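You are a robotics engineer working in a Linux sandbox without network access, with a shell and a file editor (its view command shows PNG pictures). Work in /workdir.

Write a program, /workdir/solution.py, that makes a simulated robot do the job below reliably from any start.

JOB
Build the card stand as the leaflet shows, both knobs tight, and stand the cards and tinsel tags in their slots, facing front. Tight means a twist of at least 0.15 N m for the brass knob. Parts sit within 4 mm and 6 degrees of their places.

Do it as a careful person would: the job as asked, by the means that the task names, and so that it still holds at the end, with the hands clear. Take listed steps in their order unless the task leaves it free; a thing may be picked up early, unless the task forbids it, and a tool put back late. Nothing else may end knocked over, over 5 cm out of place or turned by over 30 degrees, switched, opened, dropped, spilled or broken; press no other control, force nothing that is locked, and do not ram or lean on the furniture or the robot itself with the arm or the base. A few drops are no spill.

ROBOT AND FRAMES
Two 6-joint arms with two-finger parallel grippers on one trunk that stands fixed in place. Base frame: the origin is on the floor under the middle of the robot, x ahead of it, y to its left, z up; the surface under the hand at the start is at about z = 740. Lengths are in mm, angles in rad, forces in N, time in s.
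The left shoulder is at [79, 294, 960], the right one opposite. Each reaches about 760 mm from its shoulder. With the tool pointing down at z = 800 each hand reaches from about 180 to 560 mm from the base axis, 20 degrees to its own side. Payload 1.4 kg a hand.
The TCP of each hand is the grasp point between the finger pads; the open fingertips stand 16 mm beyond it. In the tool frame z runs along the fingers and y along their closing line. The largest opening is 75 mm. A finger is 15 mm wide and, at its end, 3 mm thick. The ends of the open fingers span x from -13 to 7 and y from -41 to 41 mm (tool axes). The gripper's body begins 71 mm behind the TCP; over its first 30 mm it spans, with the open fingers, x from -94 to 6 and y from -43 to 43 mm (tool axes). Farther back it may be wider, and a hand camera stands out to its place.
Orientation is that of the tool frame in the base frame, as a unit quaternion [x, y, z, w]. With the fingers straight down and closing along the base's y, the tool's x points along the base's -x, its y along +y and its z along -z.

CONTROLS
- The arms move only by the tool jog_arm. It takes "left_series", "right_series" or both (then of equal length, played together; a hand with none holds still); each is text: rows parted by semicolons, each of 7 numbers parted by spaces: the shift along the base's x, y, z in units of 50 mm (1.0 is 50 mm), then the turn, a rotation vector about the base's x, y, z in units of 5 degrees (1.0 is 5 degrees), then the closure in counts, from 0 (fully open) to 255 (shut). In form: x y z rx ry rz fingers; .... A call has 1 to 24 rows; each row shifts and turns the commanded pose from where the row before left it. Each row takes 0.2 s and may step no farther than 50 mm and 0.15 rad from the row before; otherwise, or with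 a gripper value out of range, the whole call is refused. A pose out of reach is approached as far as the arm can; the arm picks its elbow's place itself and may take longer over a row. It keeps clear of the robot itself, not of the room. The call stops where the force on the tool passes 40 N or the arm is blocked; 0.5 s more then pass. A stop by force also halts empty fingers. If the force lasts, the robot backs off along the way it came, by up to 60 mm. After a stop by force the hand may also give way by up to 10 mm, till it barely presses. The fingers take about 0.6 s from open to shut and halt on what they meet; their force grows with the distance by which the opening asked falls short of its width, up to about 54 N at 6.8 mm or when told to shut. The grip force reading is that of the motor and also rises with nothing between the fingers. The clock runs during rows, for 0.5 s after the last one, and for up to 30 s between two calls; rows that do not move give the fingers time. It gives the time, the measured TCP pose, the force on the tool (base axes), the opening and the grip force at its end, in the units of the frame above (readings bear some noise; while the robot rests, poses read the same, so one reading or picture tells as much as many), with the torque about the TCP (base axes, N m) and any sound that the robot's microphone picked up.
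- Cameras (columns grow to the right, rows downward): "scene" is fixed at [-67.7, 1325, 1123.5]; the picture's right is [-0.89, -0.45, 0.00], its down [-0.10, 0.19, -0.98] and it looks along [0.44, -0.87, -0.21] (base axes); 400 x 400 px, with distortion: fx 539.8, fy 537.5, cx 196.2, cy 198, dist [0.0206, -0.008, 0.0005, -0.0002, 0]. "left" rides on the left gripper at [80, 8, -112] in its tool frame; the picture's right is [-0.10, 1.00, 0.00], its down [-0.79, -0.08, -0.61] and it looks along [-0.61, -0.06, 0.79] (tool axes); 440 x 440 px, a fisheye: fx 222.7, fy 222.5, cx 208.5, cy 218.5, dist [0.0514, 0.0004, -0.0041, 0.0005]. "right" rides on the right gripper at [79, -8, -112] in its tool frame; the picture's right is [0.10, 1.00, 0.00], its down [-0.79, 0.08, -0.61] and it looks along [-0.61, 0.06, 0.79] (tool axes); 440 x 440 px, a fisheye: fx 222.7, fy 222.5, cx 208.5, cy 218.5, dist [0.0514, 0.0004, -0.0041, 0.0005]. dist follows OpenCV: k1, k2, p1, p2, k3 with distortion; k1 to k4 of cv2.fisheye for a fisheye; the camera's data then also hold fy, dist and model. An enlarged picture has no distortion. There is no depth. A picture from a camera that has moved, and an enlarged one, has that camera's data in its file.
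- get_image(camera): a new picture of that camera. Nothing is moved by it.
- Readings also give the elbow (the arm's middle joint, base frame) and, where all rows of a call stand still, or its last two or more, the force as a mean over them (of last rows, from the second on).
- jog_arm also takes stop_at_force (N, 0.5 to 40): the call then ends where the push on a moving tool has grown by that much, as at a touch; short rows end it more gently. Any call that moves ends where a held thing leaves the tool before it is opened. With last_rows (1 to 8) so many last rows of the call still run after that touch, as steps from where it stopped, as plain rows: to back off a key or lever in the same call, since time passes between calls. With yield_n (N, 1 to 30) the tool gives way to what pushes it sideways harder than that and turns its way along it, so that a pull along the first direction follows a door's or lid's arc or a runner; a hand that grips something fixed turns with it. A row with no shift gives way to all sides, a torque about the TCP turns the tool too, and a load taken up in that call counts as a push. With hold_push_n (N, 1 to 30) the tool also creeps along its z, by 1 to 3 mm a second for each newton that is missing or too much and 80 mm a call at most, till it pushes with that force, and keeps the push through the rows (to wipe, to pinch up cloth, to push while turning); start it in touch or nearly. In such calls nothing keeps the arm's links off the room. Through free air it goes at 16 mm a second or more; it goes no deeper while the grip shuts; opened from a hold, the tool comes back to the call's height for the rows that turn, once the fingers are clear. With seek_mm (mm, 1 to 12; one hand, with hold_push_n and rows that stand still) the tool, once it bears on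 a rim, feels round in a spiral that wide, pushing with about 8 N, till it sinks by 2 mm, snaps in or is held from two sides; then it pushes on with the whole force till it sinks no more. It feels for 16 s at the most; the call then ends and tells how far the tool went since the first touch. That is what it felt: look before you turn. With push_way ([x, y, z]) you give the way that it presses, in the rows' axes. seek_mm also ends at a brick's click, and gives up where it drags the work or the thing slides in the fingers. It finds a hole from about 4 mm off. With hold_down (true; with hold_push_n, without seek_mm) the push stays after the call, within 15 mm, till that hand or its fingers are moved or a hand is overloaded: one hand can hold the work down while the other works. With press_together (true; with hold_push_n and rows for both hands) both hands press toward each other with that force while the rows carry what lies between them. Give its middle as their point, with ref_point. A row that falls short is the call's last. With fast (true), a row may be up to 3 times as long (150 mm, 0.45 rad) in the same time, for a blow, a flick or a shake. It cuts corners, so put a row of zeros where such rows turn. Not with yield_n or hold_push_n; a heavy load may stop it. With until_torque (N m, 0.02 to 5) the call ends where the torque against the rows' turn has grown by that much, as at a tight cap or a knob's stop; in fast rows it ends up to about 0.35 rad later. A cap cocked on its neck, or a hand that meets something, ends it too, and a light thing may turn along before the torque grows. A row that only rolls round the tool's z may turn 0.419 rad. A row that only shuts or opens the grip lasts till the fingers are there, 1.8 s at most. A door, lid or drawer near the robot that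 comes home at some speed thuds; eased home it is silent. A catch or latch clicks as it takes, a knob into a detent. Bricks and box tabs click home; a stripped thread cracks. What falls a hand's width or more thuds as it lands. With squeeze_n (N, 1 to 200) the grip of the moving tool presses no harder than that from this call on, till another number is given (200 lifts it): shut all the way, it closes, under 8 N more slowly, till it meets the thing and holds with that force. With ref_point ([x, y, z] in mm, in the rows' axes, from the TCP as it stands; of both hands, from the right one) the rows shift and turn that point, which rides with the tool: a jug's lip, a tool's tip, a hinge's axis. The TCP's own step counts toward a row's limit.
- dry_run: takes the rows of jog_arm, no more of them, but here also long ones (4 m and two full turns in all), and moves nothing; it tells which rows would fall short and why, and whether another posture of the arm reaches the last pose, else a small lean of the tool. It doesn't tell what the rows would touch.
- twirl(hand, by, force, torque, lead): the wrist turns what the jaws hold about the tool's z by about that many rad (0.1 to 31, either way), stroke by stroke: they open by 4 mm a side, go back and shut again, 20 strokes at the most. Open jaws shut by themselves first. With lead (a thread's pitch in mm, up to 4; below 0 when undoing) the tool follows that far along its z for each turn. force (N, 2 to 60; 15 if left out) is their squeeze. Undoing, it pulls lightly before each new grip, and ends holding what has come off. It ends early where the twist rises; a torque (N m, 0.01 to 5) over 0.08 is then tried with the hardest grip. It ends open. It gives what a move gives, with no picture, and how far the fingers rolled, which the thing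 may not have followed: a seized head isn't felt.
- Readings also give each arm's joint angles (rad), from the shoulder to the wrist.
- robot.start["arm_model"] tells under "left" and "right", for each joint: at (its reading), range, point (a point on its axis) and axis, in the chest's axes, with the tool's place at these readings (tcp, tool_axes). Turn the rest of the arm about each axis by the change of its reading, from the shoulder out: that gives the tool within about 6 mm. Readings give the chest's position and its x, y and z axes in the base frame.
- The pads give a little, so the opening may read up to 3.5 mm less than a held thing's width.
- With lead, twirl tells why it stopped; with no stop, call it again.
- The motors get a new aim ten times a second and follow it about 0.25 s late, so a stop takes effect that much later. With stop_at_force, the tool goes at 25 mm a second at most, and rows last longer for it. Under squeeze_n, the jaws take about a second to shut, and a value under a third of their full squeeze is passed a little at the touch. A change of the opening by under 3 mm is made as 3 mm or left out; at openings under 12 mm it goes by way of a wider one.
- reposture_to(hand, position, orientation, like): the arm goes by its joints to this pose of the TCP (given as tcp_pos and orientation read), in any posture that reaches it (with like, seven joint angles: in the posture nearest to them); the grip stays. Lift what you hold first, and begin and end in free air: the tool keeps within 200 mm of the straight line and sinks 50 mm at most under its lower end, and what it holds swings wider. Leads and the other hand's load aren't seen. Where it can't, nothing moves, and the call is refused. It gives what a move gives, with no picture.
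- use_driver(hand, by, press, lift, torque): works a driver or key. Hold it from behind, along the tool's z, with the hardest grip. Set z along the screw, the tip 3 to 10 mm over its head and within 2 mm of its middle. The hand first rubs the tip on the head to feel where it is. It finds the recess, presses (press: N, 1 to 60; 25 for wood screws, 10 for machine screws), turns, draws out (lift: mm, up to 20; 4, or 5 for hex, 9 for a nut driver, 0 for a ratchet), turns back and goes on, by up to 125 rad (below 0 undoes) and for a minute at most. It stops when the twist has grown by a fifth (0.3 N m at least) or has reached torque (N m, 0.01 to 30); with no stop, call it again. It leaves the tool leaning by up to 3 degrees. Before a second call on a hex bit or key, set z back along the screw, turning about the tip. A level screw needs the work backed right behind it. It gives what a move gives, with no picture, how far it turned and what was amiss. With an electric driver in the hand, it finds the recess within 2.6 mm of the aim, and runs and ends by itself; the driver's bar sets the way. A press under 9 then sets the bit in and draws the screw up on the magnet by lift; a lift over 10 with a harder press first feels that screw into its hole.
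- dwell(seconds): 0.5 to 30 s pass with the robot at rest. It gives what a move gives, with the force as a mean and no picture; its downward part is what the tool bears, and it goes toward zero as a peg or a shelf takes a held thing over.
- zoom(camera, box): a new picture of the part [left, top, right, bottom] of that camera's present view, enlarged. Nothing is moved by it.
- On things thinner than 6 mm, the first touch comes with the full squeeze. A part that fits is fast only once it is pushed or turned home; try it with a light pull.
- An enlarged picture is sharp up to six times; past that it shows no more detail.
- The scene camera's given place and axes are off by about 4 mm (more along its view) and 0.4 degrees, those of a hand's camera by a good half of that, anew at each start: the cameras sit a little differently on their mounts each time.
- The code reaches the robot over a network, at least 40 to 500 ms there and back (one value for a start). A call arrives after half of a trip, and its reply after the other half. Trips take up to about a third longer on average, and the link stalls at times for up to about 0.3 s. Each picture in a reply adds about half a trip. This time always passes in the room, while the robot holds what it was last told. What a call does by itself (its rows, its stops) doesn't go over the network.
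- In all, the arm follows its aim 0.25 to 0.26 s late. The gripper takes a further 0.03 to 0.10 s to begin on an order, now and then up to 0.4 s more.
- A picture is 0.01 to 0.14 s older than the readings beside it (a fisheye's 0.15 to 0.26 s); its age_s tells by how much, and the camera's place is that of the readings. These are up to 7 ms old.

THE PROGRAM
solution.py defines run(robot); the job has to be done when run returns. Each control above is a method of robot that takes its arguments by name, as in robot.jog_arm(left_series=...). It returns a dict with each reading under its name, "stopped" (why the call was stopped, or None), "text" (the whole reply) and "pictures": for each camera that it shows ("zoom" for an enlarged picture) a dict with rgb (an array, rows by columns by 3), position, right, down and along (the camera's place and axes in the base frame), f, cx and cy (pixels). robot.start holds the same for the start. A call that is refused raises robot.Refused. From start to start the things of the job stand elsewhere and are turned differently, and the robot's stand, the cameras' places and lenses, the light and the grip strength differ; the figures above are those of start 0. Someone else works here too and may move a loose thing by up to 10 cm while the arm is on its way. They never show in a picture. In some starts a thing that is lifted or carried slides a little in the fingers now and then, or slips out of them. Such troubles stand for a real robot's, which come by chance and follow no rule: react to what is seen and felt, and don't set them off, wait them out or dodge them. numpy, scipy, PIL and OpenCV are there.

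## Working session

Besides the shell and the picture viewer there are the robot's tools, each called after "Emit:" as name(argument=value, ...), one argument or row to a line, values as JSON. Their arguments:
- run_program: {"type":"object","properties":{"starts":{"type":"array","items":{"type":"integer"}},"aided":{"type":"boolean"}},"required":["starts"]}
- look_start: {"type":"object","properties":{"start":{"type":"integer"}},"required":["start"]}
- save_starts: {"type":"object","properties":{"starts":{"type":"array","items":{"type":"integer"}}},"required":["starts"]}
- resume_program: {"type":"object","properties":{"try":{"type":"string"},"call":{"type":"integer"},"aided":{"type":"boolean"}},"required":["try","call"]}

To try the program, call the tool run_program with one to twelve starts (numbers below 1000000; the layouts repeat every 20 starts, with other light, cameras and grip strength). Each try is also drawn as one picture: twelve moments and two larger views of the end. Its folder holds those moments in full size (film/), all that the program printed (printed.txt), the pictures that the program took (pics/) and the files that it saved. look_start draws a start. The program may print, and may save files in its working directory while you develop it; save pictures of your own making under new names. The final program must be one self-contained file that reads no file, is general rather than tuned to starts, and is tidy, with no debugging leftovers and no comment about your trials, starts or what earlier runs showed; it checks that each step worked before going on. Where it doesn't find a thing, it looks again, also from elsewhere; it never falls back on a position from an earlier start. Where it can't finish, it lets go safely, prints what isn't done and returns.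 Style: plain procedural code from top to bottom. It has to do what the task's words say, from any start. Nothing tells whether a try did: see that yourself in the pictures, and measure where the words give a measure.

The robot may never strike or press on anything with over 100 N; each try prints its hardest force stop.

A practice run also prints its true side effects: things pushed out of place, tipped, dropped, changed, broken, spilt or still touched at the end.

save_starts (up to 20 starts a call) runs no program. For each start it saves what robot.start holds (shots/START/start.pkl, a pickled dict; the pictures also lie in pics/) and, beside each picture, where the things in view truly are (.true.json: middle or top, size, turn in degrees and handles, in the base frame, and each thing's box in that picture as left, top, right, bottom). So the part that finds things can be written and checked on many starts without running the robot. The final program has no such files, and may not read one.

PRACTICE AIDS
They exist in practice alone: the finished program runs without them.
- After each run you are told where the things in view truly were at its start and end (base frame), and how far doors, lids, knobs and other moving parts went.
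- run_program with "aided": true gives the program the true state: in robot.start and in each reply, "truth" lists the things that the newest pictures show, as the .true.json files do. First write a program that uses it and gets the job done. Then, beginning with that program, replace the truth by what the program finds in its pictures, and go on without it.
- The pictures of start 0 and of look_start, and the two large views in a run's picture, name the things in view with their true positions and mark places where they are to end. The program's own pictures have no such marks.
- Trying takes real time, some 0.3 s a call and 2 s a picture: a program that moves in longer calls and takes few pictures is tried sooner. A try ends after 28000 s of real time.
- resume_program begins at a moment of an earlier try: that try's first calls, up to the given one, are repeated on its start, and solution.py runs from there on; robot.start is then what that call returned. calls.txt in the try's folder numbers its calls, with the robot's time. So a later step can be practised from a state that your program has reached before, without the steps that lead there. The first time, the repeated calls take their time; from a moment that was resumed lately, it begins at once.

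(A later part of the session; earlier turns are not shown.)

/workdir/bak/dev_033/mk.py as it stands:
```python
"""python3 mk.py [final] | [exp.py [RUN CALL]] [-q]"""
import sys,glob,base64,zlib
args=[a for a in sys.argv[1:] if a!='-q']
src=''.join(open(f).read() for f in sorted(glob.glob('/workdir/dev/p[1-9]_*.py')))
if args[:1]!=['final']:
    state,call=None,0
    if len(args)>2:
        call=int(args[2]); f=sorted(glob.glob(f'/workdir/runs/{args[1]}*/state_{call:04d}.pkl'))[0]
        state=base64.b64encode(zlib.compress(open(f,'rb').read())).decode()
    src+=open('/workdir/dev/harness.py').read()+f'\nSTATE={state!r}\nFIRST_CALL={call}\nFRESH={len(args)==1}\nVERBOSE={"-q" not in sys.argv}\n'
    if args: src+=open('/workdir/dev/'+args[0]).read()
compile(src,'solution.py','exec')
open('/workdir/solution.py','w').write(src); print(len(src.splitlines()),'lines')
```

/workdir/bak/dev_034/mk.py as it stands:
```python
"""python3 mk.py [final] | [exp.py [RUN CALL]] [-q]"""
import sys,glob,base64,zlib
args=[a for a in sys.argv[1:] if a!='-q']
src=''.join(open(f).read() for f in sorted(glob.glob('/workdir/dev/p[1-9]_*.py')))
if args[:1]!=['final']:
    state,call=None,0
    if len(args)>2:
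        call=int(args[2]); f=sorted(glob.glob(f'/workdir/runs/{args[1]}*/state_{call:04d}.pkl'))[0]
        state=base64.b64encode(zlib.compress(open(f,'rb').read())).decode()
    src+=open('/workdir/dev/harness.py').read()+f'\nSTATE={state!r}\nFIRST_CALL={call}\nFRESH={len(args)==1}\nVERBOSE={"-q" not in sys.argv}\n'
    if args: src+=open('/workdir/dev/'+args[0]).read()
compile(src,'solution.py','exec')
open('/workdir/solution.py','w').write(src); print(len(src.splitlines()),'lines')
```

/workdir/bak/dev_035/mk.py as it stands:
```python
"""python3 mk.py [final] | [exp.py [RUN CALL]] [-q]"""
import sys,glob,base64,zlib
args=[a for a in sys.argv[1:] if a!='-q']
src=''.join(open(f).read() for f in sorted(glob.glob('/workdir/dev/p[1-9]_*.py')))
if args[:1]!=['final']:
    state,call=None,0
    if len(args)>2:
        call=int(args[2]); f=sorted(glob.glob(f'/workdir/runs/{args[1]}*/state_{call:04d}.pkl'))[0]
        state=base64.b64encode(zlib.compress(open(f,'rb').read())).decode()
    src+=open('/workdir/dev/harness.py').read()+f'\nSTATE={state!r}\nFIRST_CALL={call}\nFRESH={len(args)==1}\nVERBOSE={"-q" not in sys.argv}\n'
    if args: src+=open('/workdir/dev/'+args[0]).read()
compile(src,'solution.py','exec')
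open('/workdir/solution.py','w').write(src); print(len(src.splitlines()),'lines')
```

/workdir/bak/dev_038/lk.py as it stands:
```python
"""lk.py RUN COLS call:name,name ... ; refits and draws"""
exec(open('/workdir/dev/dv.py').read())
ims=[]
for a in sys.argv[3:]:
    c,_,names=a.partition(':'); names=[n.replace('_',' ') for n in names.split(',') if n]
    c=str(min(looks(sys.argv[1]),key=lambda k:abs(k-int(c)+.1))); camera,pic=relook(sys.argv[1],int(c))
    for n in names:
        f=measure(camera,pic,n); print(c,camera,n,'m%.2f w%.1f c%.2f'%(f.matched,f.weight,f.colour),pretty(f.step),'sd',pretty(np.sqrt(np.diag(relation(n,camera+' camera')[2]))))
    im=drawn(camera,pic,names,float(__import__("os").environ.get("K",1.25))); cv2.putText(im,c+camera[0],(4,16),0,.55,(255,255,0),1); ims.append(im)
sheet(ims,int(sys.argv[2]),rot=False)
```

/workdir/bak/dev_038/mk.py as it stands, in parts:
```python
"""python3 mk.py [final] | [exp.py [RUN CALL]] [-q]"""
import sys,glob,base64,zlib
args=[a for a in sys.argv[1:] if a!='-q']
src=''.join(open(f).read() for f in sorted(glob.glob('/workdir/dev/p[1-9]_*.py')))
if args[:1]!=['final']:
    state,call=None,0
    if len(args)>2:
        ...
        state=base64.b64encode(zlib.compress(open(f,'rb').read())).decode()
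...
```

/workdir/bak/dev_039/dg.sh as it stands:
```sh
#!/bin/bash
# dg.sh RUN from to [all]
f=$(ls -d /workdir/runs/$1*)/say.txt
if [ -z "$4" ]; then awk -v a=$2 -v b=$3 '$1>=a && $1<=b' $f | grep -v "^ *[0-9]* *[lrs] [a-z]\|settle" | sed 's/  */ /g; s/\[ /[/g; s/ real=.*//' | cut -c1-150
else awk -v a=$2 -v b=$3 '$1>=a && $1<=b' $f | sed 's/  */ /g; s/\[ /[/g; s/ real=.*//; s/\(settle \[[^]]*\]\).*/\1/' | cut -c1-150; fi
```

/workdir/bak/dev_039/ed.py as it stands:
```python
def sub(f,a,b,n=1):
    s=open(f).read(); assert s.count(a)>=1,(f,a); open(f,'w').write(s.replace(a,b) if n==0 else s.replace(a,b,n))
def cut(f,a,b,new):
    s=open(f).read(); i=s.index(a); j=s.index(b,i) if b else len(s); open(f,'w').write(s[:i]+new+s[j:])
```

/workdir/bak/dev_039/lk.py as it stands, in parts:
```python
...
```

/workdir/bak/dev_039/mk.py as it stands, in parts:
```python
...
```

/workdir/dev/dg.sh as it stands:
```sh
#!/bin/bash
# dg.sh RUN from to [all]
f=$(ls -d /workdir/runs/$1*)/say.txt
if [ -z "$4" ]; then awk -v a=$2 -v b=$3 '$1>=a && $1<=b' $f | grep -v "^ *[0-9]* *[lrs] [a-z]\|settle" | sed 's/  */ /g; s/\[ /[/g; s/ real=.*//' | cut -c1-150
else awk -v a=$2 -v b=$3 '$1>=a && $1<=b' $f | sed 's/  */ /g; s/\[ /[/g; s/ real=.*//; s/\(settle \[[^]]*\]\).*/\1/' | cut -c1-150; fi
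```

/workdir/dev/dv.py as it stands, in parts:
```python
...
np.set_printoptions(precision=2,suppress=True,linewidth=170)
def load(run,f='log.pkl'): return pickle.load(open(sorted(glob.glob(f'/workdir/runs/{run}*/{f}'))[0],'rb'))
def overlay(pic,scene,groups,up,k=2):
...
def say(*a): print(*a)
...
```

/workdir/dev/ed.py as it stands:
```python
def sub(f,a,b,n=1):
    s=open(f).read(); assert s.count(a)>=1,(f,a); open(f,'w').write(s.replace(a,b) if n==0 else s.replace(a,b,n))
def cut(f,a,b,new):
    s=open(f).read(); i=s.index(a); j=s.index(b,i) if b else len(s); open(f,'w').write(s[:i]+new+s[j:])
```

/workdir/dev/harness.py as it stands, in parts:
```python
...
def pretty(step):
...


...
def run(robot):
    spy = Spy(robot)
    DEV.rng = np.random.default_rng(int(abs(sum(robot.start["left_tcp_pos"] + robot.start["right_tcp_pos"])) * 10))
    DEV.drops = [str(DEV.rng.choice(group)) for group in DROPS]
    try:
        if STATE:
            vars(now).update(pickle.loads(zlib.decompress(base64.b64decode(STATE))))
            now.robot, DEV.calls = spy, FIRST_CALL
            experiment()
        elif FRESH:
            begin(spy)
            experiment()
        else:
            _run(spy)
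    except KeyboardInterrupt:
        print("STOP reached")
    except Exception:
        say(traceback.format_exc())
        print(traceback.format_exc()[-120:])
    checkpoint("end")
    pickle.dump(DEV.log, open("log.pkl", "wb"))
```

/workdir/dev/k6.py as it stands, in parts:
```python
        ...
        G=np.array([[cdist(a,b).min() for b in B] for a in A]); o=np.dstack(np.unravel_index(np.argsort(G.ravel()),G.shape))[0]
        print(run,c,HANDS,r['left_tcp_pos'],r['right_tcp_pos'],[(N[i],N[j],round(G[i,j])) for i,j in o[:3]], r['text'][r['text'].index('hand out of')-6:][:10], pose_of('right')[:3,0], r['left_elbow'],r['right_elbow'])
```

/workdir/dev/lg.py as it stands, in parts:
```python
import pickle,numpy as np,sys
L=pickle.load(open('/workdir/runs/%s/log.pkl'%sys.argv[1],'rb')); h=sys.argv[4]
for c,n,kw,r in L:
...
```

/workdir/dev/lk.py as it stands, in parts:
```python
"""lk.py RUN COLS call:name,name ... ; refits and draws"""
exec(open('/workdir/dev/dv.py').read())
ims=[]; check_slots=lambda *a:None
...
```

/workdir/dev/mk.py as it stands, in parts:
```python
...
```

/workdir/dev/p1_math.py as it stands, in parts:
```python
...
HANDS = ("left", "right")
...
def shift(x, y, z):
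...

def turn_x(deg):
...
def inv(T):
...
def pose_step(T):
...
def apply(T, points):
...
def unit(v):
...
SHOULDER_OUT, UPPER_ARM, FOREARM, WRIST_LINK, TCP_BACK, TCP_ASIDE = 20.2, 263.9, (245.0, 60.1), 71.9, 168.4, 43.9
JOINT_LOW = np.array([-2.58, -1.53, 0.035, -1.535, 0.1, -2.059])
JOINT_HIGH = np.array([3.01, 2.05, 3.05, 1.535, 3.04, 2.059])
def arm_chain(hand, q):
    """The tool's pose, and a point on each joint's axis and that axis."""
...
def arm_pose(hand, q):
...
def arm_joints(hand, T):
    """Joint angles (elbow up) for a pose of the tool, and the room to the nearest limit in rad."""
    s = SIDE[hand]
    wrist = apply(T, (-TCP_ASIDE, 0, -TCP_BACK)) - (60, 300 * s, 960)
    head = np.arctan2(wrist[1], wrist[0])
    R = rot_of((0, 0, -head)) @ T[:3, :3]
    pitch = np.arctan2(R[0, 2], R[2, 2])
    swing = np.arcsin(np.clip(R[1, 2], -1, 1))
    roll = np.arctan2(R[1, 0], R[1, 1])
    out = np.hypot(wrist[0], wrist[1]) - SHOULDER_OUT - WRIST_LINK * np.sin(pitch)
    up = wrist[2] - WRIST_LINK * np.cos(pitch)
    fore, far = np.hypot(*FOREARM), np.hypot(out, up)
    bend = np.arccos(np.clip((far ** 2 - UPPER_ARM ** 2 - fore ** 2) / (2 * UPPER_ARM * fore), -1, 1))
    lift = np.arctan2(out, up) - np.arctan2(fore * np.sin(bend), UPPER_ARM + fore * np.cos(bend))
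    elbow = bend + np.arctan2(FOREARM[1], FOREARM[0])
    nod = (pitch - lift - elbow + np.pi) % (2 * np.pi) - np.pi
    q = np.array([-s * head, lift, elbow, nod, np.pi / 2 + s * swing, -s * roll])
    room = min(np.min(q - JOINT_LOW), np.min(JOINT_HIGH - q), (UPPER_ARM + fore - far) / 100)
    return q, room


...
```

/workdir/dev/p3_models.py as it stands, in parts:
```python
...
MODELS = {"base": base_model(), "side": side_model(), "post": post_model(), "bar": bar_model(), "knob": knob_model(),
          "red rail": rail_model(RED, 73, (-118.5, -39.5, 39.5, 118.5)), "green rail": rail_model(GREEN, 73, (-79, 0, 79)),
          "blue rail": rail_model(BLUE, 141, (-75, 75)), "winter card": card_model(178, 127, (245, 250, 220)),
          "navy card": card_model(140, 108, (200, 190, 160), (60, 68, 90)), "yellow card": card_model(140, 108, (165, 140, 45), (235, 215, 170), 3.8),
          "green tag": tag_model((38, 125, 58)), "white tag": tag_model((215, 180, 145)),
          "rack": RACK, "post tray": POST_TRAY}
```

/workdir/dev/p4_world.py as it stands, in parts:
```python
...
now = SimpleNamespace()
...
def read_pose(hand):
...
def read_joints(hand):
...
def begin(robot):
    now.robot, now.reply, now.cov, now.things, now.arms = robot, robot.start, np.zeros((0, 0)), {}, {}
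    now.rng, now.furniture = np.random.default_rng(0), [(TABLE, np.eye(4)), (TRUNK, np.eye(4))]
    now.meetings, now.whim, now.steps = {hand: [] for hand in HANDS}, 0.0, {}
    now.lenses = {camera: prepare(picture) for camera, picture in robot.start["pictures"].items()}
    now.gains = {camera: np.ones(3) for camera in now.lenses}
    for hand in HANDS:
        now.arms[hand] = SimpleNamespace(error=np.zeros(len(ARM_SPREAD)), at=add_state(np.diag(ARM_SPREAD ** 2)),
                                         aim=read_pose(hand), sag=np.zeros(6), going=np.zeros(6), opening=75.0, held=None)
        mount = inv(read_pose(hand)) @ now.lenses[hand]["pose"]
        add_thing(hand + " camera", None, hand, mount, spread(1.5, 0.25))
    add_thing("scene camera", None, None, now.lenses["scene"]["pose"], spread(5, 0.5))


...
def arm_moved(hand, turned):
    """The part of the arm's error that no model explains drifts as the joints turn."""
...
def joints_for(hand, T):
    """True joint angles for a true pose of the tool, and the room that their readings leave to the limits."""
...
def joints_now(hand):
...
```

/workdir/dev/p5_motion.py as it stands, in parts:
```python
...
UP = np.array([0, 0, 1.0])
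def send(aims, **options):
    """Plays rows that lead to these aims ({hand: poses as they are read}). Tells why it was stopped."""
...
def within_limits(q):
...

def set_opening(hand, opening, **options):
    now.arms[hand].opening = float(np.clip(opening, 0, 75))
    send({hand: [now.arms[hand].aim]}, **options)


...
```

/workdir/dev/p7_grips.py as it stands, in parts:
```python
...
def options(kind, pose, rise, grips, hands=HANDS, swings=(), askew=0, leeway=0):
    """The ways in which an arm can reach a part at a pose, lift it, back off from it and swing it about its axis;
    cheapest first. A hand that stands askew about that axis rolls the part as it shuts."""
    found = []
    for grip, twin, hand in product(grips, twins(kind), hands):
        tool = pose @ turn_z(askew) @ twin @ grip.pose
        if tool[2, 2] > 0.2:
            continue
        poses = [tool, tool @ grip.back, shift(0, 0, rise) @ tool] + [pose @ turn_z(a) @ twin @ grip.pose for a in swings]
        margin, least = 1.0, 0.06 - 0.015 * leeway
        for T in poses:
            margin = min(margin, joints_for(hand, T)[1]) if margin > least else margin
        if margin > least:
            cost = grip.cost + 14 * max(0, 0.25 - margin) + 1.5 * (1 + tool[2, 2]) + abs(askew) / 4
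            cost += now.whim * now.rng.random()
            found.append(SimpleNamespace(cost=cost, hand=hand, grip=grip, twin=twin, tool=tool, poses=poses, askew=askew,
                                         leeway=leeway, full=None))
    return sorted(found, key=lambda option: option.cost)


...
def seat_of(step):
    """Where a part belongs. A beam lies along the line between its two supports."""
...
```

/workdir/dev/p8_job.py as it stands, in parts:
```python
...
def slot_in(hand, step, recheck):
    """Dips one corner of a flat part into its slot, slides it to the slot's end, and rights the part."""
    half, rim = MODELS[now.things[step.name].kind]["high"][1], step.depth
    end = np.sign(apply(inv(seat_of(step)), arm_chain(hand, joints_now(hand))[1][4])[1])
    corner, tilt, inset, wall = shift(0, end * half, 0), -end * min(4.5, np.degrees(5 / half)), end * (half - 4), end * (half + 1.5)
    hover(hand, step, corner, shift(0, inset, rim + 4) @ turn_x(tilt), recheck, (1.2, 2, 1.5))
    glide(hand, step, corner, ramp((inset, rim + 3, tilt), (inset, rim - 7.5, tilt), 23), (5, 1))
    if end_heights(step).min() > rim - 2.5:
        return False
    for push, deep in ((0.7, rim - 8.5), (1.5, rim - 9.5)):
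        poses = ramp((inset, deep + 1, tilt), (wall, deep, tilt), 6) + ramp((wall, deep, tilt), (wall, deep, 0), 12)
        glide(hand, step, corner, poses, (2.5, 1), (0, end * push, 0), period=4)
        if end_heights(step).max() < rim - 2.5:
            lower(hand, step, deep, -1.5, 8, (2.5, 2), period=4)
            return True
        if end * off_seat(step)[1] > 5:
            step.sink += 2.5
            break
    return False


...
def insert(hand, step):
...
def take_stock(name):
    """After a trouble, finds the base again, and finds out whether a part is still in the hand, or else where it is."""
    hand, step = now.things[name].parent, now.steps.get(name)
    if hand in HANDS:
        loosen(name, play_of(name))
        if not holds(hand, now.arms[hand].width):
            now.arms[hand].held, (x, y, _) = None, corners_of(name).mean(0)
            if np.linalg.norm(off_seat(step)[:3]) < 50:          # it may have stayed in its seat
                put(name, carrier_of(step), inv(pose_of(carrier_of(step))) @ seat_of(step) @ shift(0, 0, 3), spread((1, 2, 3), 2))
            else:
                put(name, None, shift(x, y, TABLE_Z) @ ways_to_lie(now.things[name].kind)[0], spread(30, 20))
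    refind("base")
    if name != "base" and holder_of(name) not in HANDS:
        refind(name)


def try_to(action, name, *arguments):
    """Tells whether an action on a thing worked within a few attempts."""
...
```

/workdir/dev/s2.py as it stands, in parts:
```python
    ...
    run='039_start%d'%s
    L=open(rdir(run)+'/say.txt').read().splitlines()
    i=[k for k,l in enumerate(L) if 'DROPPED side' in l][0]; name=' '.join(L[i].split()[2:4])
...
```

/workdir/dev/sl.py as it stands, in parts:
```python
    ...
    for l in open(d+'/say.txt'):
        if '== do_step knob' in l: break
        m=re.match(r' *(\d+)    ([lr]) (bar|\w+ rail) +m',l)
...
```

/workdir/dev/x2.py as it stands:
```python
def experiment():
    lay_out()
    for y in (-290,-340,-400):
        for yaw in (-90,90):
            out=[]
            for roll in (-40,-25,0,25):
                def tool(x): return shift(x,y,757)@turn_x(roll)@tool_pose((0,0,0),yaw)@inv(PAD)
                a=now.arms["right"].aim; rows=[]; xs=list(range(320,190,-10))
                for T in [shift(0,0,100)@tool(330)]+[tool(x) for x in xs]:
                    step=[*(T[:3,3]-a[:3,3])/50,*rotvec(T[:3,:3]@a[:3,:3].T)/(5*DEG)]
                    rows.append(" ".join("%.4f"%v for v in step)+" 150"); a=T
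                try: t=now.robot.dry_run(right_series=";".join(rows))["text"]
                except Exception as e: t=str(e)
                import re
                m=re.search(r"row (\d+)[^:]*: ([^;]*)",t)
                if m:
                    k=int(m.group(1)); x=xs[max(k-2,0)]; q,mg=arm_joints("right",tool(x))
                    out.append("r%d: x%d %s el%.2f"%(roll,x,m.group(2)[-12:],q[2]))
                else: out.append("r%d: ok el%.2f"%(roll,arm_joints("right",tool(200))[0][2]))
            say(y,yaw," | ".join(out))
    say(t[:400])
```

```bash
cd /workdir/dev; python3 - <<'E'
exec(open('/workdir/dev/dv.py').read())
L=load('040_start11')
for c,name,kw,r in L:
    if c in (110,111,114,117,118,119,120,121,124,168,169,170,171,173,175,177,200,203) and name=='jog_arm': print(c,r['right_joint angles'],r['right_tcp_pos'],r['right_contact_force'],r['right_width'],len(kw.get('right_series','').split(';')))
    if c in(171,173): print(r['text'][r['text'].index('chest'):][-300:])
print(JOINT_LOW,JOINT_HIGH)
E
K=0.8 python3 lk.py 040_start11 4 112:base,side_1 115:base,side_1 116:base,side_1 122:base,side_1 123:base,side_1 113:base,side_1 164:base,side_1 165:base,side_1
```

```text
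110 [0.614, 1.014, 0.0, 0.773, 1.155, 1.709, 0.661] [474.8, -2.7, 861.2] [-3.9, -2.7, -0.8] 8.2 20
111 [0.614, 1.014, 0.0, 0.771, 1.155, 1.709, 0.66] [475.0, -2.8, 861.3] [-5.2, -2.9, -1.2] 8.2 1
114 [0.597, 1.201, 0.0, 0.518, 1.307, 1.66, 0.646] [475.8, -3.3, 834.0] [7.7, 3.5, 0.1] 8.2 14
117 [0.599, 1.314, 0.0, 0.284, 1.447, 1.648, 0.644] [474.0, -1.2, 836.1] [-1.2, -1.1, 1.1] 8.2 10
118 [0.595, 1.325, 0.0, 0.284, 1.44, 1.656, 0.641] [475.8, -3.5, 831.2] [-2.2, -2.2, -0.2] 8.2 10
119 [0.602, 1.244, 0.0, 0.429, 1.347, 1.653, 0.646] [476.5, 1.7, 834.5] [-1.3, -0.4, 1.4] 8.2 23
120 [0.616, 1.082, 0.0, 0.724, 1.159, 1.698, 0.648] [476.1, 0.4, 840.1] [-0.7, -1.9, -1.7] 8.2 12
121 [0.599, 1.3, 0.0, 0.295, 1.435, 1.655, 0.646] [476.5, -1.0, 840.4] [1.5, 1.2, -0.4] 8.6 10
124 [0.569, 1.318, 0.0, 0.26, 1.52, 1.569, 0.623] [463.2, -10.7, 842.5] [-0.2, 0.2, 2.2] 8.6 12
168 [0.609, 1.251, 0.0, 0.251, 1.517, 1.653, 0.656] [467.2, 0.4, 874.7] [-0.2, -0.7, -1.2] 7.4 12
169 [0.609, 1.251, 0.0, 0.251, 1.517, 1.653, 0.656] [467.2, 0.5, 874.6] [-0.6, -0.2, -1.1] 7.4 1
171 [0.864, 1.147, 0.0, 0.154, 1.108, 1.719, -0.501] [490.5, 133.9, 990.9] [1.7, 2.6, 1.7] 7.8 20
chest position: [-0.0, 0.1, 960.1]
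chest axes: [[1.0, 0.0, 0.0], [0.0, 1.0, 0.0], [0.0, 0.0, 1.0]]
stops so far: 1
stopped in row 20 (right hand): the arm was blocked; the commanded pose is now the measured one
173 [0.614, 1.187, 0.0, 0.15, 1.414, 1.499, -0.546] [513.0, 6.5, 936.9] [11.4, 7.8, 7.3] 7.4 20
chest position: [-0.0, 0.1, 960.1]
chest axes: [[1.0, 0.0, 0.0], [0.0, 1.0, 0.0], [0.0, 0.0, 1.0]]
stops so far: 1
175 [0.684, 1.108, 0.0, 0.15, 1.351, 1.361, -0.66] [491.9, 62.6, 983.2] [7.8, 5.3, 2.4] 7.4 9
177 [0.679, 1.105, 0.0, 0.15, 1.295, 1.316, -0.487] [491.1, 75.9, 990.5] [7.7, 5.7, 2.7] 7.4 17
200 [0.145, 0.88, 0.0, 0.15, 1.518, 1.134, -0.227] [540.9, -167.5, 1092.6] [11.6, -0.5, 11.4] 7.4 12
203 [0.143, 0.874, 0.0, 0.152, 1.518, 1.134, -0.227] [540.7, -168.5, 1094.1] [7.4, 0.3, 5.7] 7.4 12
[-2.58 -1.53  0.04 -1.53  0.1  -2.06] [3.01 2.05 3.05 1.53 3.04 2.06]
112 right base m0.76 w62.0 c0.83 [  1.4  -1.5  -1.6 | -0.3  -0.0  -0.2] sd [  0.3   0.3   0.5 |  0.1   0.2   0.1]
112 right side 1 m0.95 w38.8 c0.66 [  0.3   0.3  -0.3 | -0.2  -0.4   0.4] sd [  0.3   0.9   0.9 |  0.8   0.3   0.3]
115 right base m0.69 w37.3 c0.80 [ -4.6   1.4  -0.8 | -0.0   0.1   0.1] sd [  0.3   0.3   0.7 |  0.2   0.2   0.1]
115 right side 1 m0.85 w40.9 c0.70 [  0.2  -0.2   0.1 | -0.0  -0.1   0.1] sd [  0.2   0.3   0.5 |  0.3   0.2   0.2]
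116 left base m0.81 w46.4 c0.79 [  1.1   0.4   0.4 | -0.1   0.0   0.0] sd [  0.3   0.6   0.5 |  0.2   0.1   0.2]
116 left side 1 m0.83 w27.3 c0.91 [ -0.4   1.9  -2.3 | -0.5   0.0  -0.1] sd [  0.6   0.5   0.4 |  0.3   0.3   0.3]
122 right base m0.62 w44.5 c0.72 [ -5.5  -0.6  -0.9 |  0.0  -0.1   0.1] sd [  0.3   0.3   0.8 |  0.2   0.2   0.1]
122 right side 1 m0.70 w56.6 c0.67 [ -0.1  -3.0  -2.0 | -2.2  -0.0   0.3] sd [  0.2   1.6   0.8 |  1.5   0.1   0.1]
123 left base m0.68 w46.0 c0.77 [  1.7   1.4   0.1 | -0.0   0.1  -0.1] sd [  0.3   0.5   0.4 |  0.2   0.1   0.2]
123 left side 1 m0.91 w23.5 c0.89 [ -0.9  -8.8 -11.9 | -6.6   0.1  -0.1] sd [  0.6   0.5   0.5 |  0.4   0.3   0.3]
113 left base m0.89 w44.9 c0.83 [  0.1  -1.1   1.3 | -0.0  -0.2  -0.3] sd [  0.4   0.6   0.6 |  0.2   0.2   0.1]
113 left side 1 m0.91 w26.3 c0.86 [ -0.3   0.2  -0.1 | -0.2   0.1  -0.1] sd [  0.6   0.5   0.4 |  0.3   0.3   0.3]
164 left base m0.93 w52.4 c0.92 [  0.1   0.7  -0.2 | -0.0   0.0   0.0] sd [  0.1   0.5   0.3 |  0.1   0.1   0.1]
164 left side 1 m0.91 w33.6 c0.85 [ -0.0  -0.6   0.5 | -0.3   0.0   0.0] sd [  0.5   0.3   0.2 |  0.2   0.2   0.2]
164 left base m0.93 w52.4 c0.92 [  0.1   0.7  -0.2 | -0.0   0.0   0.0] sd [  0.1   0.5   0.3 |  0.1   0.1   0.1]
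164 left side 1 m0.91 w33.6 c0.85 [ -0.0  -0.6   0.5 | -0.3   0.0   0.0] sd [  0.5   0.3   0.2 |  0.2   0.2   0.2]
```

View /workdir/pics/a.png

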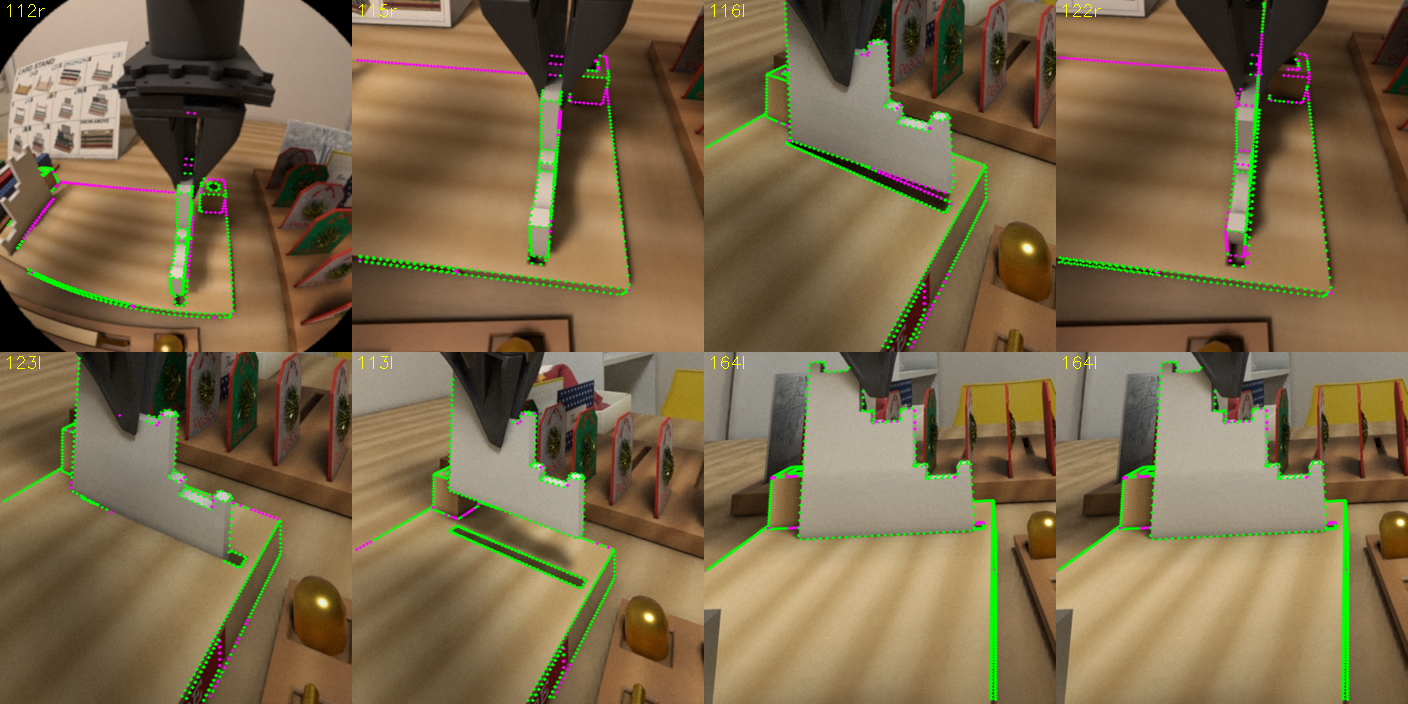

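```bash
cd /workdir/dev; cat > q3.py <<'E'
exec(open('/workdir/dev/dv.py').read())
import re
for d in sorted(glob.glob('/workdir/runs/'+sys.argv[1]+'*')):
    L=pickle.load(open(d+'/log.pkl','rb')); S=[(int(l.split()[0]),re.sub(r' t=.*','',l.split('do_step ')[1]).strip()) for l in open(d+'/say.txt') if '== do_step' in l]
    G=[int(l.split()[0]) for l in open(d+'/say.txt') if ' glide ' in l]
    out=[]
    for (a,n),(b,_) in zip(S,S[1:]+[(9999,'')]):
        q=[min(r['left_joint angles'][3],r['right_joint angles'][3]) for c,name,kw,r in L if a<c<=b and name=='jog_arm']
        if q and min(q)<0.55: out.append('%s %.2f(g%d)'%(n,min(q),sum(a<g<=b for g in G)))
    print(d[-9:],*out)
E
python3 q3.py 038; python3 q3.py 039; grep -n "JOINT_LOW =\|JOINT_LOW,\|^UPPER_ARM\|FOREARM" p1_math.py | head -5; python3 -c "
import pickle
s=pickle.load(open('/workdir/shots/0/start.pkl','rb'))
for j in s['arm_model']['right']['joints'] if 'joints' in s['arm_model']['right'] else s['arm_model']['right']: print(j)" | cut -c1-150
```

```text
_start100
_start103 red rail 0.27(g0) knob 1 0.46(g4)
_start104
_start105
_start106
8_start95 knob 1 0.55(g2)
8_start96 winter card 0.46(g20)
8_start97 knob 0 0.46(g1)
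8_start98
8_start99
39_start0
39_start1
39_start2
39_start3
39_start4
39_start5
39_start6
39_start7
39_start8
39_start9
98:SHOULDER_OUT, UPPER_ARM, FOREARM, WRIST_LINK, TCP_BACK, TCP_ASIDE = 20.2, 263.9, (245.0, 60.1), 71.9, 168.4, 43.9
99:JOINT_LOW = np.array([-2.58, -1.53, 0.035, -1.535, 0.1, -2.059])
109:             ((-FOREARM[1], 0, FOREARM[0]), (0, 1, 0), q[3]),
142:    fore, far = np.hypot(*FOREARM), np.hypot(out, up)
145:    elbow = bend + np.arctan2(FOREARM[1], FOREARM[0])
at
range
point
axis
slides
tcp
tool_axes
```

```bash
cd /workdir/dev; python3 - <<'E'
from ed import *
sub('p1_math.py','(2 * UPPER_ARM * fore), -1, 1))','(2 * UPPER_ARM * fore), -1, 0.988))      # never quite straight')
sub('p7_grips.py','cost = grip.cost + 14 * max(0, 0.25 - margin) + 1.5','cost = grip.cost + 14 * max(0, 0.25 - margin) + 35 * max(0, 0.13 - margin) + 1.5')
sub('p8_job.py','''    half, rim = MODELS[now.things[step.name].kind]["high"][1], step.depth
    end = np.sign(apply(inv(seat_of(step)), arm_chain(hand, joints_now(hand))[1][4])[1])
    corner, tilt, inset, wall = shift(0, end * half, 0), -end * min(4.5, np.degrees(5 / half)), end * (half - 4), end * (half + 1.5)
''','''    half, rim, tool = MODELS[now.things[step.name].kind]["high"][1], step.depth, inv(now.things[step.name].pose)
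    slant, wrist = min(4.5, np.degrees(5 / half)), apply(inv(seat_of(step)), arm_chain(hand, joints_now(hand))[1][4])

    def merit(end):
        margin = joints_for(hand, seat_of(step) @ shift(0, 0, rim) @ turn_x(-end * slant) @ tool)[1]
        return min(100 * margin, 10) + end * wrist[1] / 10

    end = max((-1, 1), key=merit)
    corner, tilt, inset, wall = shift(0, end * half, 0), -end * slant, end * (half - 4), end * (half + 1.5)
''')
sub('p5_motion.py','''def set_opening(''','''def bend_elbow(hand):
    """An elbow that has gone through its straight position does not come back by itself."""
    q = read_joints(hand)
    if q[2] < 0.28:
        q = within_limits(q + (0.7 - q[2]) * np.array([0, -0.55, 1, -0.45, 0, 0]))
        T = arm_pose(hand, q)
        now.reply = now.robot.reposture_to(hand=hand, position=T[:3, 3].tolist(), orientation=Rotation.from_matrix(T[:3, :3]).as_quat().tolist(),
                                           like=np.insert(q, 2, 0).tolist())
        now.arms[hand].aim = T
        arm_moved(hand, 1.0)


def set_opening(''')
sub('p8_job.py','''    hand, step = now.things[name].parent, now.steps.get(name)
''','''    for hand in HANDS:
        bend_elbow(hand)
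    hand, step = now.things[name].parent, now.steps.get(name)
''')
E
head -20 p1_math.py; grep -n "def read_joints" -A8 p4_world.py; sed -n '/^def begin/,/^def [a-z]/p' p4_world.py; ls ../runs/040_start11/state*
```

```text
from functools import lru_cache
from itertools import product
from types import SimpleNamespace

import cv2
import numpy as np
from scipy.linalg import block_diag
from scipy.sparse.csgraph import dijkstra
from scipy.spatial import ConvexHull
from scipy.spatial.transform import Rotation
from scipy.ndimage import gaussian_filter1d, maximum_filter

HANDS = ("left", "right")
TABLE_Z = 740.0
DEG = np.pi / 180


# ---------------------------------------------------------------- poses (4 x 4, mm)

def frame(rot=None, pos=(0, 0, 0)):
28:def read_joints(hand):
29-    return np.array(now.reply[hand + "_joint angles"])[[0, 1, 3, 4, 5, 6]]
30-
31-
32-def begin(robot):
33-    now.robot, now.reply, now.cov, now.things, now.arms = robot, robot.start, np.zeros((0, 0)), {}, {}
34-    now.rng, now.furniture = np.random.default_rng(0), [(TABLE, np.eye(4)), (TRUNK, np.eye(4))]
35-    now.meetings, now.whim, now.steps = {hand: [] for hand in HANDS}, 0.0, {}
36-    now.lenses = {camera: prepare(picture) for camera, picture in robot.start["pictures"].items()}
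def begin(robot):
    now.robot, now.reply, now.cov, now.things, now.arms = robot, robot.start, np.zeros((0, 0)), {}, {}
    now.rng, now.furniture = np.random.default_rng(0), [(TABLE, np.eye(4)), (TRUNK, np.eye(4))]
    now.meetings, now.whim, now.steps = {hand: [] for hand in HANDS}, 0.0, {}
    now.lenses = {camera: prepare(picture) for camera, picture in robot.start["pictures"].items()}
    now.gains = {camera: np.ones(3) for camera in now.lenses}
    for hand in HANDS:
        now.arms[hand] = SimpleNamespace(error=np.zeros(len(ARM_SPREAD)), at=add_state(np.diag(ARM_SPREAD ** 2)),
                                         aim=read_pose(hand), sag=np.zeros(6), going=np.zeros(6), opening=75.0, held=None)
        mount = inv(read_pose(hand)) @ now.lenses[hand]["pose"]
        add_thing(hand + " camera", None, hand, mount, spread(1.5, 0.25))
    add_thing("scene camera", None, None, now.lenses["scene"]["pose"], spread(5, 0.5))


def arm_truth(hand, q):
../runs/040_start11/state_0038.pkl
../runs/040_start11/state_0069.pkl
../runs/040_start11/state_0085.pkl
../runs/040_start11/state_0102.pkl
../runs/040_start11/state_0109.pkl
../runs/040_start11/state_0170.pkl
../runs/040_start11/state_0172.pkl
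../runs/040_start11/state_0174.pkl
../runs/040_start11/state_0176.pkl
../runs/040_start11/state_0178.pkl
../runs/040_start11/state_0180.pkl
../runs/040_start11/state_0182.pkl
../runs/040_start11/state_0209.pkl
```

```bash
cd /workdir/dev; cat > x1.py <<'E'

def experiment():
    now.reply = now.robot.dwell(seconds=0.5)
    say("before", read_joints("right") * 10)
    bend_elbow("right")
    say("after", read_joints("right") * 10, pretty(pose_step(inv(now.arms["right"].aim) @ read_pose("right"))))
    print(try_to(do_step, "side 1", now.steps["side 1"]))
E
python3 mk.py x1.py 040_start11 172
```

```text
2532 lines
```

Emit:
resume_program(
  try="040_start11",
  call=172,
)

```text
start 11: the program ran to its end; ended at 449 s after 39 calls; force stops 0; side effects: none; picture: runs/041_start11/film.png
truly, at the start (base frame, mm): stand base middle [539.0, 119.0, 768.0], turned -100.0 degrees; stepped side middle [349.0, -282.0, 804.0], turned -92.0 degrees; stepped side middle [429.0, -284.0, 804.0], turned -92.0 degrees; red rail middle [478.0, 399.0, 770.0], turned 0.0 degrees; green rail middle [444.0, 518.0, 770.0], turned 173.0 degrees; blue rail middle [478.0, 347.0, 770.0], turned 0.0 degrees; post middle [308.0, 139.0, 753.0], turned 99.0 degrees; post middle [352.0, 145.0, 753.0], turned 99.0 degrees; top bar middle [478.0, 451.0, 767.0], turned 0.0 degrees; tinsel tag middle [373.0, -160.0, 795.0], turned -92.0 degrees; tinsel tag middle [416.0, -161.0, 795.0], turned -92.0 degrees; tinsel tag middle [502.0, -163.0, 795.0], turned -92.0 degrees; tinsel tag middle [588.0, -165.0, 795.0], turned -92.0 degrees; tinsel tag middle [330.0, -158.0, 795.0], turned -92.0 degrees; tinsel tag middle [459.0, -162.0, 795.0], turned -92.0 degrees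; tinsel tag middle [545.0, -164.0, 795.0], turned -92.0 degrees
truly, at the end (base frame, mm): stand base middle [483.0, 119.0, 768.0], turned -91.0 degrees; stepped side middle [467.0, 237.0, 806.0], turned -1.0 degrees; stepped side middle [464.0, 1.0, 806.0], turned -1.0 degrees; red rail middle [478.0, 399.0, 770.0], turned 0.0 degrees; green rail middle [444.0, 518.0, 770.0], turned 173.0 degrees; blue rail middle [478.0, 347.0, 770.0], turned 0.0 degrees; post middle [304.0, 140.0, 753.0], turned 101.0 degrees; post middle [347.0, 144.0, 753.0], turned 101.0 degrees; top bar middle [478.0, 451.0, 767.0], turned 0.0 degrees; tinsel tag middle [373.0, -160.0, 795.0], turned -92.0 degrees; tinsel tag middle [415.0, -161.0, 795.0], turned -92.0 degrees; tinsel tag middle [501.0, -163.0, 795.0], turned -92.0 degrees; tinsel tag middle [587.0, -165.0, 795.0], turned -92.0 degrees; tinsel tag middle [329.0, -158.0, 795.0], turned -92.0 degrees; tinsel tag middle [459.0, -162.0, 795.0], turned -92.0 degrees; tinsel tag middle [544.0, -164.0, 795.0], turned -92.0 degrees
side 1: stopped in row 10 (right hand): the arm was blocked; the commanded pose is now the measured one
side 1: a pose is out of reach
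True
```

```bash
cd /workdir/dev; ./dg.sh 041_start11 172 215 | head -30;  python3 - <<'E'
exec(open('/workdir/dev/dv.py').read())
L=load('041_start11')
for c,name,kw,r in L[:14]:
    if 'right_joint angles' in r: print(c,name,list(kw)[0],r['right_joint angles'],r['right_tcp_pos'],r['right_contact_force'],str(r['stopped'])[:30])
E
```

```text
 173 before [8.6 11.5 1.5 11.1 17.2 -5. ]
 174 after [8.6 11.7 1.4 12.4 17.1 -5. ] [21.0 14.1 18.7 | -3.8 6.6 -1.1]
 174 == do_step side 1 t=376
 174 hand_over right
 175 STOPPED stopped in row 10 (right hand): the arm was blocked; the commanded pose is now the measured one
 175 TROUBLE side 1 stopped in row 10 (right hand): the arm was blocked; the commanded pose is now the measured one
 176 refind base
 177 == do_step side 1 t=381
 177 hand_over right
 182 close_on left side 1 pad [0. -46. 60.] z [0. 1. 0.3]
 188 TROUBLE side 1 a pose is out of reach
 189 refind base
 192 == do_step side 1 t=414
 192 == insert right side 1 t=414
 196 doubt 0.6411350749683746
 196 doubt 0.6411350749683746
 203 glide [-1.1 58.5 5.4 | -4.1 0.4 0.1] [14. 5.4] [1.0, 0.9, 0.6]
 204 glide [-0.9 61.3 8.0 | -0.2 -0.3 -0.3] [8.4 8. ] [-4.0, -3.9, -1.3]
 205 glide [-1.8 -1.0 -0.1 | -0.1 -0.1 -0.3] [-0. -0.2] [1.9, 1.4, 3.6]
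 207 seated? side 1 [-0.2 0.3 0.1 | 0.2 -0.2 -0.1] [-0. 0.3]
 211 seated? side 1 [-0.8 0.1 0.1 | -0.0 0.1 0.1] [0.1 0. ]
 211 == end t=449
173 dwell seconds [0.864, 1.147, 0.0, 0.154, 1.108, 1.719, -0.501] [490.8, 133.6, 990.8] [3.4, 1.7, 1.3] None
174 reposture_to hand [0.862, 1.168, 0.0, 0.14, 1.237, 1.714, -0.501] [474.4, 114.1, 969.2] [8.5, 11.1, 7.7] None
175 jog_arm right_series [0.862, 1.152, 0.0, 0.154, 1.265, 1.733, -0.579] [474.0, 105.6, 972.7] [1.6, 2.9, 2.2] stopped in row 10 (right hand)
176 reposture_to hand [0.859, 1.178, 0.0, 0.14, 1.388, 1.728, -0.579] [458.1, 85.3, 952.8] [8.2, 11.2, 7.7] None
178 jog_arm right_series [0.623, 1.271, 0.0, 0.15, 1.536, 0.66, -1.096] [422.7, 93.0, 926.9] [14.5, 3.8, 5.4] None
179 jog_arm left_series [0.623, 1.272, 0.0, 0.15, 1.536, 0.66, -1.096] [422.8, 92.9, 926.6] [13.8, 3.3, 5.4] None
180 jog_arm left_series [0.623, 1.272, 0.0, 0.15, 1.536, 0.66, -1.096] [422.8, 92.9, 926.6] [14.7, 3.4, 5.4] None
183 jog_arm left_series [0.623, 1.272, 0.0, 0.15, 1.536, 0.66, -1.096] [422.8, 92.9, 926.4] [14.7, 2.8, 5.1] None
184 jog_arm left_series [0.623, 1.272, 0.0, 0.15, 1.536, 0.66, -1.096] [423.0, 92.8, 926.2] [14.8, 3.4, 5.8] None
185 jog_arm left_series [0.623, 1.272, 0.0, 0.15, 1.536, 0.66, -1.096] [423.0, 92.8, 926.2] [14.3, 3.4, 5.3] None
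186 jog_arm left_series [0.623, 1.272, 0.0, 0.15, 1.536, 0.66, -1.096] [423.1, 92.8, 926.1] [15.3, 3.6, 4.7] None
```

```bash
cd /workdir/dev; python3 - <<'E'
exec(open('/workdir/dev/dv.py').read())
L=load('041_start11')
for c,name,kw,r in L[:24]:
    if name=='reposture_to': print(c,np.round(kw['position']),np.round(kw['like'],2),r['time_s'],r['right_joint angles'],r['right_tcp_pos'],r['right_elbow'],r['text'][r['text'].index('chest axes'):][60:400])
    elif c>186 and 'right_joint angles' in r: print(c,name,list(kw)[0],r['time_s'],r['right_joint angles'],r['right_tcp_pos'])
s=pickle.load(open('/workdir/shots/0/start.pkl','rb')); print(s['arm_model']['right']['range'])
E
```

```text
174 [ 478.  119. 1000.] [ 0.86  0.85  0.    0.7   0.86  1.72 -0.5 ] 375.9 [0.862, 1.168, 0.0, 0.14, 1.237, 1.714, -0.501] [474.4, 114.1, 969.2] [230.9, -101.0, 1063.9] 0]]
stops so far: 1
176 [462.  91. 982.] [ 0.86  0.85  0.    0.7   1.02  1.73 -0.58] 380.8 [0.859, 1.178, 0.0, 0.14, 1.388, 1.728, -0.579] [458.1, 85.3, 952.8] [231.9, -100.0, 1061.2] 0]]
stops so far: 2
187 jog_arm left_series 402.3 [0.623, 1.272, 0.0, 0.15, 1.536, 0.66, -1.096] [423.1, 92.8, 926.1]
188 jog_arm left_series 404.7 [0.623, 1.272, 0.0, 0.15, 1.536, 0.66, -1.096] [423.1, 92.8, 926.0]
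189 [407.  83. 939.] [ 0.62  0.97  0.    0.7   1.29  0.66 -1.1 ] 405.9 [0.632, 1.3, 0.0, 0.15, 1.536, 0.677, -1.007] [416.1, 93.0, 911.3] [281.0, -138.0, 1031.0] 0]]
stops so far: 2
190 jog_arm left_series 412.0 [0.634, 1.302, 0.0, 0.15, 1.536, 0.677, -1.007] [415.7, 93.3, 911.0]
191 jog_arm left_series 413.9 [0.634, 1.302, 0.0, 0.15, 1.536, 0.677, -1.007] [415.6, 93.4, 910.8]
193 jog_arm right_series 418.6 [0.628, 1.007, 0.0, 0.695, 1.312, 1.726, 0.665] [456.8, -11.2, 884.3]
194 jog_arm left_series 421.4 [0.628, 1.005, 0.0, 0.693, 1.312, 1.726, 0.663] [456.8, -11.0, 884.6]
[[-2.58309, 3.01942], [-1.53589, 2.05949], [0.0, 0.0], [0.03491, 3.05433], [-1.53589, 1.53589], [0.03491, 3.10669], [-2.05949, 2.05949]]
```

```bash
cd /workdir/dev; python3 - <<'E'
from ed import *
cut('p5_motion.py','def bend_elbow','def set_opening','''def bend_elbow(hand):
    """An elbow that has gone through its straight position comes back only while the hand sinks at full stretch."""
    q = read_joints(hand)
    if q[2] < 0.28:
        turns = [(-0.04, 0), (-0.07, 0.24 - q[2])] + [(-0.07 - 0.45 * t + 0.04 * min(1, 5 * t), 0.24 - q[2] + t) for t in np.linspace(0.05, 0.4, 8)]
        send({hand: [arm_pose(hand, within_limits(q + (0, lift, bend, -lift - bend, 0, 0))) for lift, bend in turns]})


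''')
E
cat > x1.py <<'E'

def experiment():
    now.reply = now.robot.dwell(seconds=0.5)
    say("before", read_joints("right") * 10, read_pose("right")[:3, 3])
    for k in range(3):
        bend_elbow("right")
        print("after", read_joints("right") * 10, read_pose("right")[:3, 3], pretty(pose_step(inv(now.arms["right"].aim) @ read_pose("right"))))
E
python3 mk.py x1.py 040_start11 172
```

```text
2528 lines
```

Emit:
resume_program(
  try="040_start11",
  call=172,
)

```text
start 11: the program ran to its end; ended at 382 s after 4 calls; force stops 0; side effects: share side1 is still touched; picture: runs/042_start11/film.png
truly, at the start (base frame, mm): stand base middle [539.0, 119.0, 768.0], turned -100.0 degrees; stepped side middle [349.0, -282.0, 804.0], turned -92.0 degrees; stepped side middle [429.0, -284.0, 804.0], turned -92.0 degrees; red rail middle [478.0, 399.0, 770.0], turned 0.0 degrees; green rail middle [444.0, 518.0, 770.0], turned 173.0 degrees; blue rail middle [478.0, 347.0, 770.0], turned 0.0 degrees; post middle [308.0, 139.0, 753.0], turned 99.0 degrees; post middle [352.0, 145.0, 753.0], turned 99.0 degrees; top bar middle [478.0, 451.0, 767.0], turned 0.0 degrees; tinsel tag middle [373.0, -160.0, 795.0], turned -92.0 degrees; tinsel tag middle [416.0, -161.0, 795.0], turned -92.0 degrees; tinsel tag middle [502.0, -163.0, 795.0], turned -92.0 degrees; tinsel tag middle [588.0, -165.0, 795.0], turned -92.0 degrees; tinsel tag middle [330.0, -158.0, 795.0], turned -92.0 degrees; tinsel tag middle [459.0, -162.0, 795.0], turned -92.0 degrees; tinsel tag middle [545.0, -164.0, 795.0], turned -92.0 degrees
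truly, at the end (base frame, mm): stand base middle [483.0, 119.0, 768.0], turned -91.0 degrees; stepped side middle [467.0, 237.0, 806.0], turned -1.0 degrees; stepped side middle [490.0, 117.0, 822.0], turned 78.0 degrees; red rail middle [478.0, 399.0, 770.0], turned 0.0 degrees; green rail middle [444.0, 518.0, 770.0], turned 173.0 degrees; blue rail middle [478.0, 347.0, 770.0], turned 0.0 degrees; post middle [304.0, 140.0, 753.0], turned 101.0 degrees; post middle [347.0, 144.0, 753.0], turned 101.0 degrees; top bar middle [478.0, 451.0, 767.0], turned 0.0 degrees; tinsel tag middle [373.0, -160.0, 795.0], turned -92.0 degrees; tinsel tag middle [415.0, -161.0, 795.0], turned -92.0 degrees; tinsel tag middle [501.0, -163.0, 795.0], turned -92.0 degrees; tinsel tag middle [587.0, -165.0, 795.0], turned -92.0 degrees; tinsel tag middle [329.0, -158.0, 795.0], turned -92.0 degrees; tinsel tag middle [459.0, -162.0, 795.0], turned -92.0 degrees; tinsel tag middle [544.0, -164.0, 795.0], turned -92.0 degrees
after [ 8.6 12.3  1.4 11.5 17.1 -5. ] [486.8 126.9 940. ] [ 22.6  14.3  21.9 | -3.3   5.9  -0.9]
after [ 8.6 13.1  1.5 11.9 17.1 -5. ] [479.1 117.5 887.7] [ 22.1  15.5  22.2 | -3.4   6.0  -0.9]
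after [ 8.6 13.5  1.5 11.9 17.1 -5.1] [476.2 113.8 864.2] [  2.1   1.7   5.1 | -1.5   2.2  -0.4]
```

```bash
cd /workdir/dev; cat > x1.py <<'E'

def experiment():
    hand = "right"
    now.reply = now.robot.dwell(seconds=0.5)
    def show(label, st=None):
        print(label, read_joints(hand)[1:4] * 10, read_pose(hand)[:3, 3], (read_pose(hand) - now.arms[hand].aim)[:3, 3], str(st)[:20])
    show("before")
    for out in (3, 6, 12):
        T, points, _ = arm_chain(hand, read_joints(hand))
        u = unit(points[3] - points[1])
        show("out %d" % out, send({hand: [shift(*out * u + 15 * UP) @ T] * 4}))
        show("down", send({hand: [shift(*a * u + b * UP) @ T for a, b in ((0, 0), (-4, -10), (-10, -15), (-14, -15))]}))
        if read_joints(hand)[2] > 0.3:
            break
E
python3 mk.py x1.py 040_start11 172
```

```text
2535 lines
```

Emit:
resume_program(
  try="040_start11",
  call=172,
)

```text
start 11: the program ran to its end; ended at 381 s after 7 calls; force stops 0; side effects: share side1 is still touched; picture: runs/043_start11/film.png
truly, at the start (base frame, mm): stand base middle [539.0, 119.0, 768.0], turned -100.0 degrees; stepped side middle [349.0, -282.0, 804.0], turned -92.0 degrees; stepped side middle [429.0, -284.0, 804.0], turned -92.0 degrees; red rail middle [478.0, 399.0, 770.0], turned 0.0 degrees; green rail middle [444.0, 518.0, 770.0], turned 173.0 degrees; blue rail middle [478.0, 347.0, 770.0], turned 0.0 degrees; post middle [308.0, 139.0, 753.0], turned 99.0 degrees; post middle [352.0, 145.0, 753.0], turned 99.0 degrees; top bar middle [478.0, 451.0, 767.0], turned 0.0 degrees; tinsel tag middle [373.0, -160.0, 795.0], turned -92.0 degrees; tinsel tag middle [416.0, -161.0, 795.0], turned -92.0 degrees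; tinsel tag middle [502.0, -163.0, 795.0], turned -92.0 degrees; tinsel tag middle [588.0, -165.0, 795.0], turned -92.0 degrees; tinsel tag middle [330.0, -158.0, 795.0], turned -92.0 degrees; tinsel tag middle [459.0, -162.0, 795.0], turned -92.0 degrees; tinsel tag middle [545.0, -164.0, 795.0], turned -92.0 degrees
truly, at the end (base frame, mm): stand base middle [483.0, 119.0, 768.0], turned -91.0 degrees; stepped side middle [467.0, 237.0, 806.0], turned -1.0 degrees; stepped side middle [471.0, 96.0, 827.0], turned 76.0 degrees; red rail middle [478.0, 399.0, 770.0], turned 0.0 degrees; green rail middle [444.0, 518.0, 770.0], turned 173.0 degrees; blue rail middle [478.0, 347.0, 770.0], turned 0.0 degrees; post middle [304.0, 140.0, 753.0], turned 101.0 degrees; post middle [347.0, 144.0, 753.0], turned 101.0 degrees; top bar middle [478.0, 451.0, 767.0], turned 0.0 degrees; tinsel tag middle [373.0, -160.0, 795.0], turned -92.0 degrees; tinsel tag middle [415.0, -161.0, 795.0], turned -92.0 degrees; tinsel tag middle [501.0, -163.0, 795.0], turned -92.0 degrees; tinsel tag middle [587.0, -165.0, 795.0], turned -92.0 degrees; tinsel tag middle [329.0, -158.0, 795.0], turned -92.0 degrees; tinsel tag middle [459.0, -162.0, 795.0], turned -92.0 degrees; tinsel tag middle [544.0, -164.0, 795.0], turned -92.0 degrees
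before [11.5  1.5 11.1] [490.7 133.8 990.8] [ 0.2 -0.1 -0.1] None
out 3 [11.5  1.6 11. ] [491.1 133.6 988.7] [0. 0. 0.] a pose is out of rea
down [12.2  1.4 11.9] [481.1 121.4 941.7] [ -1.4  -3.  -28. ] None
out 6 [12.1  1.5 11.8] [481.6 123.2 944.9] [0. 0. 0.] a pose is out of rea
down [12.6  1.5 12.4] [473.1 109.6 913.3] [ 0.1 -1.8 -7.8] None
out 12 [12.1  1.7 12. ] [477.8 116.4 938.7] [0. 0. 0.] a pose is out of rea
down [13.3  1.5 13.1] [460.5  94.1 871.8] [ -4.   -5.9 -22. ] None
```

```bash
cd /workdir/dev; cat > x1.py <<'E'

def experiment():
    hand = "right"
    now.reply = now.robot.dwell(seconds=0.5)
    def show(label, st=None):
        print(label, now.reply["time_s"], read_joints(hand)[1:4] * 10, read_pose(hand)[:3, 3], (read_pose(hand) - now.arms[hand].aim)[:3, 3], str(st)[:20])
    for bend, like in ((1.2, True), (1.6, False)):
        q = read_joints(hand)
        q = within_limits(q + (bend - q[2]) * np.array([0, -0.6, 1, -0.4, 0, 0]))
        T = arm_pose(hand, q)
        kw = dict(like=np.insert(q, 2, 0).tolist()) if like else {}
        try:
            now.reply = now.robot.reposture_to(hand=hand, position=T[:3, 3].tolist(), orientation=Rotation.from_matrix(T[:3, :3]).as_quat().tolist(), **kw)
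        except Exception as e:
            print(e)
        now.arms[hand].aim = T
        show(bend)
        if read_joints(hand)[2] > 0.3:
            show("next", send({hand: [shift(0, 0, 10) @ T]}))
            break
E
python3 mk.py x1.py 040_start11 172
```

```text
2541 lines
```

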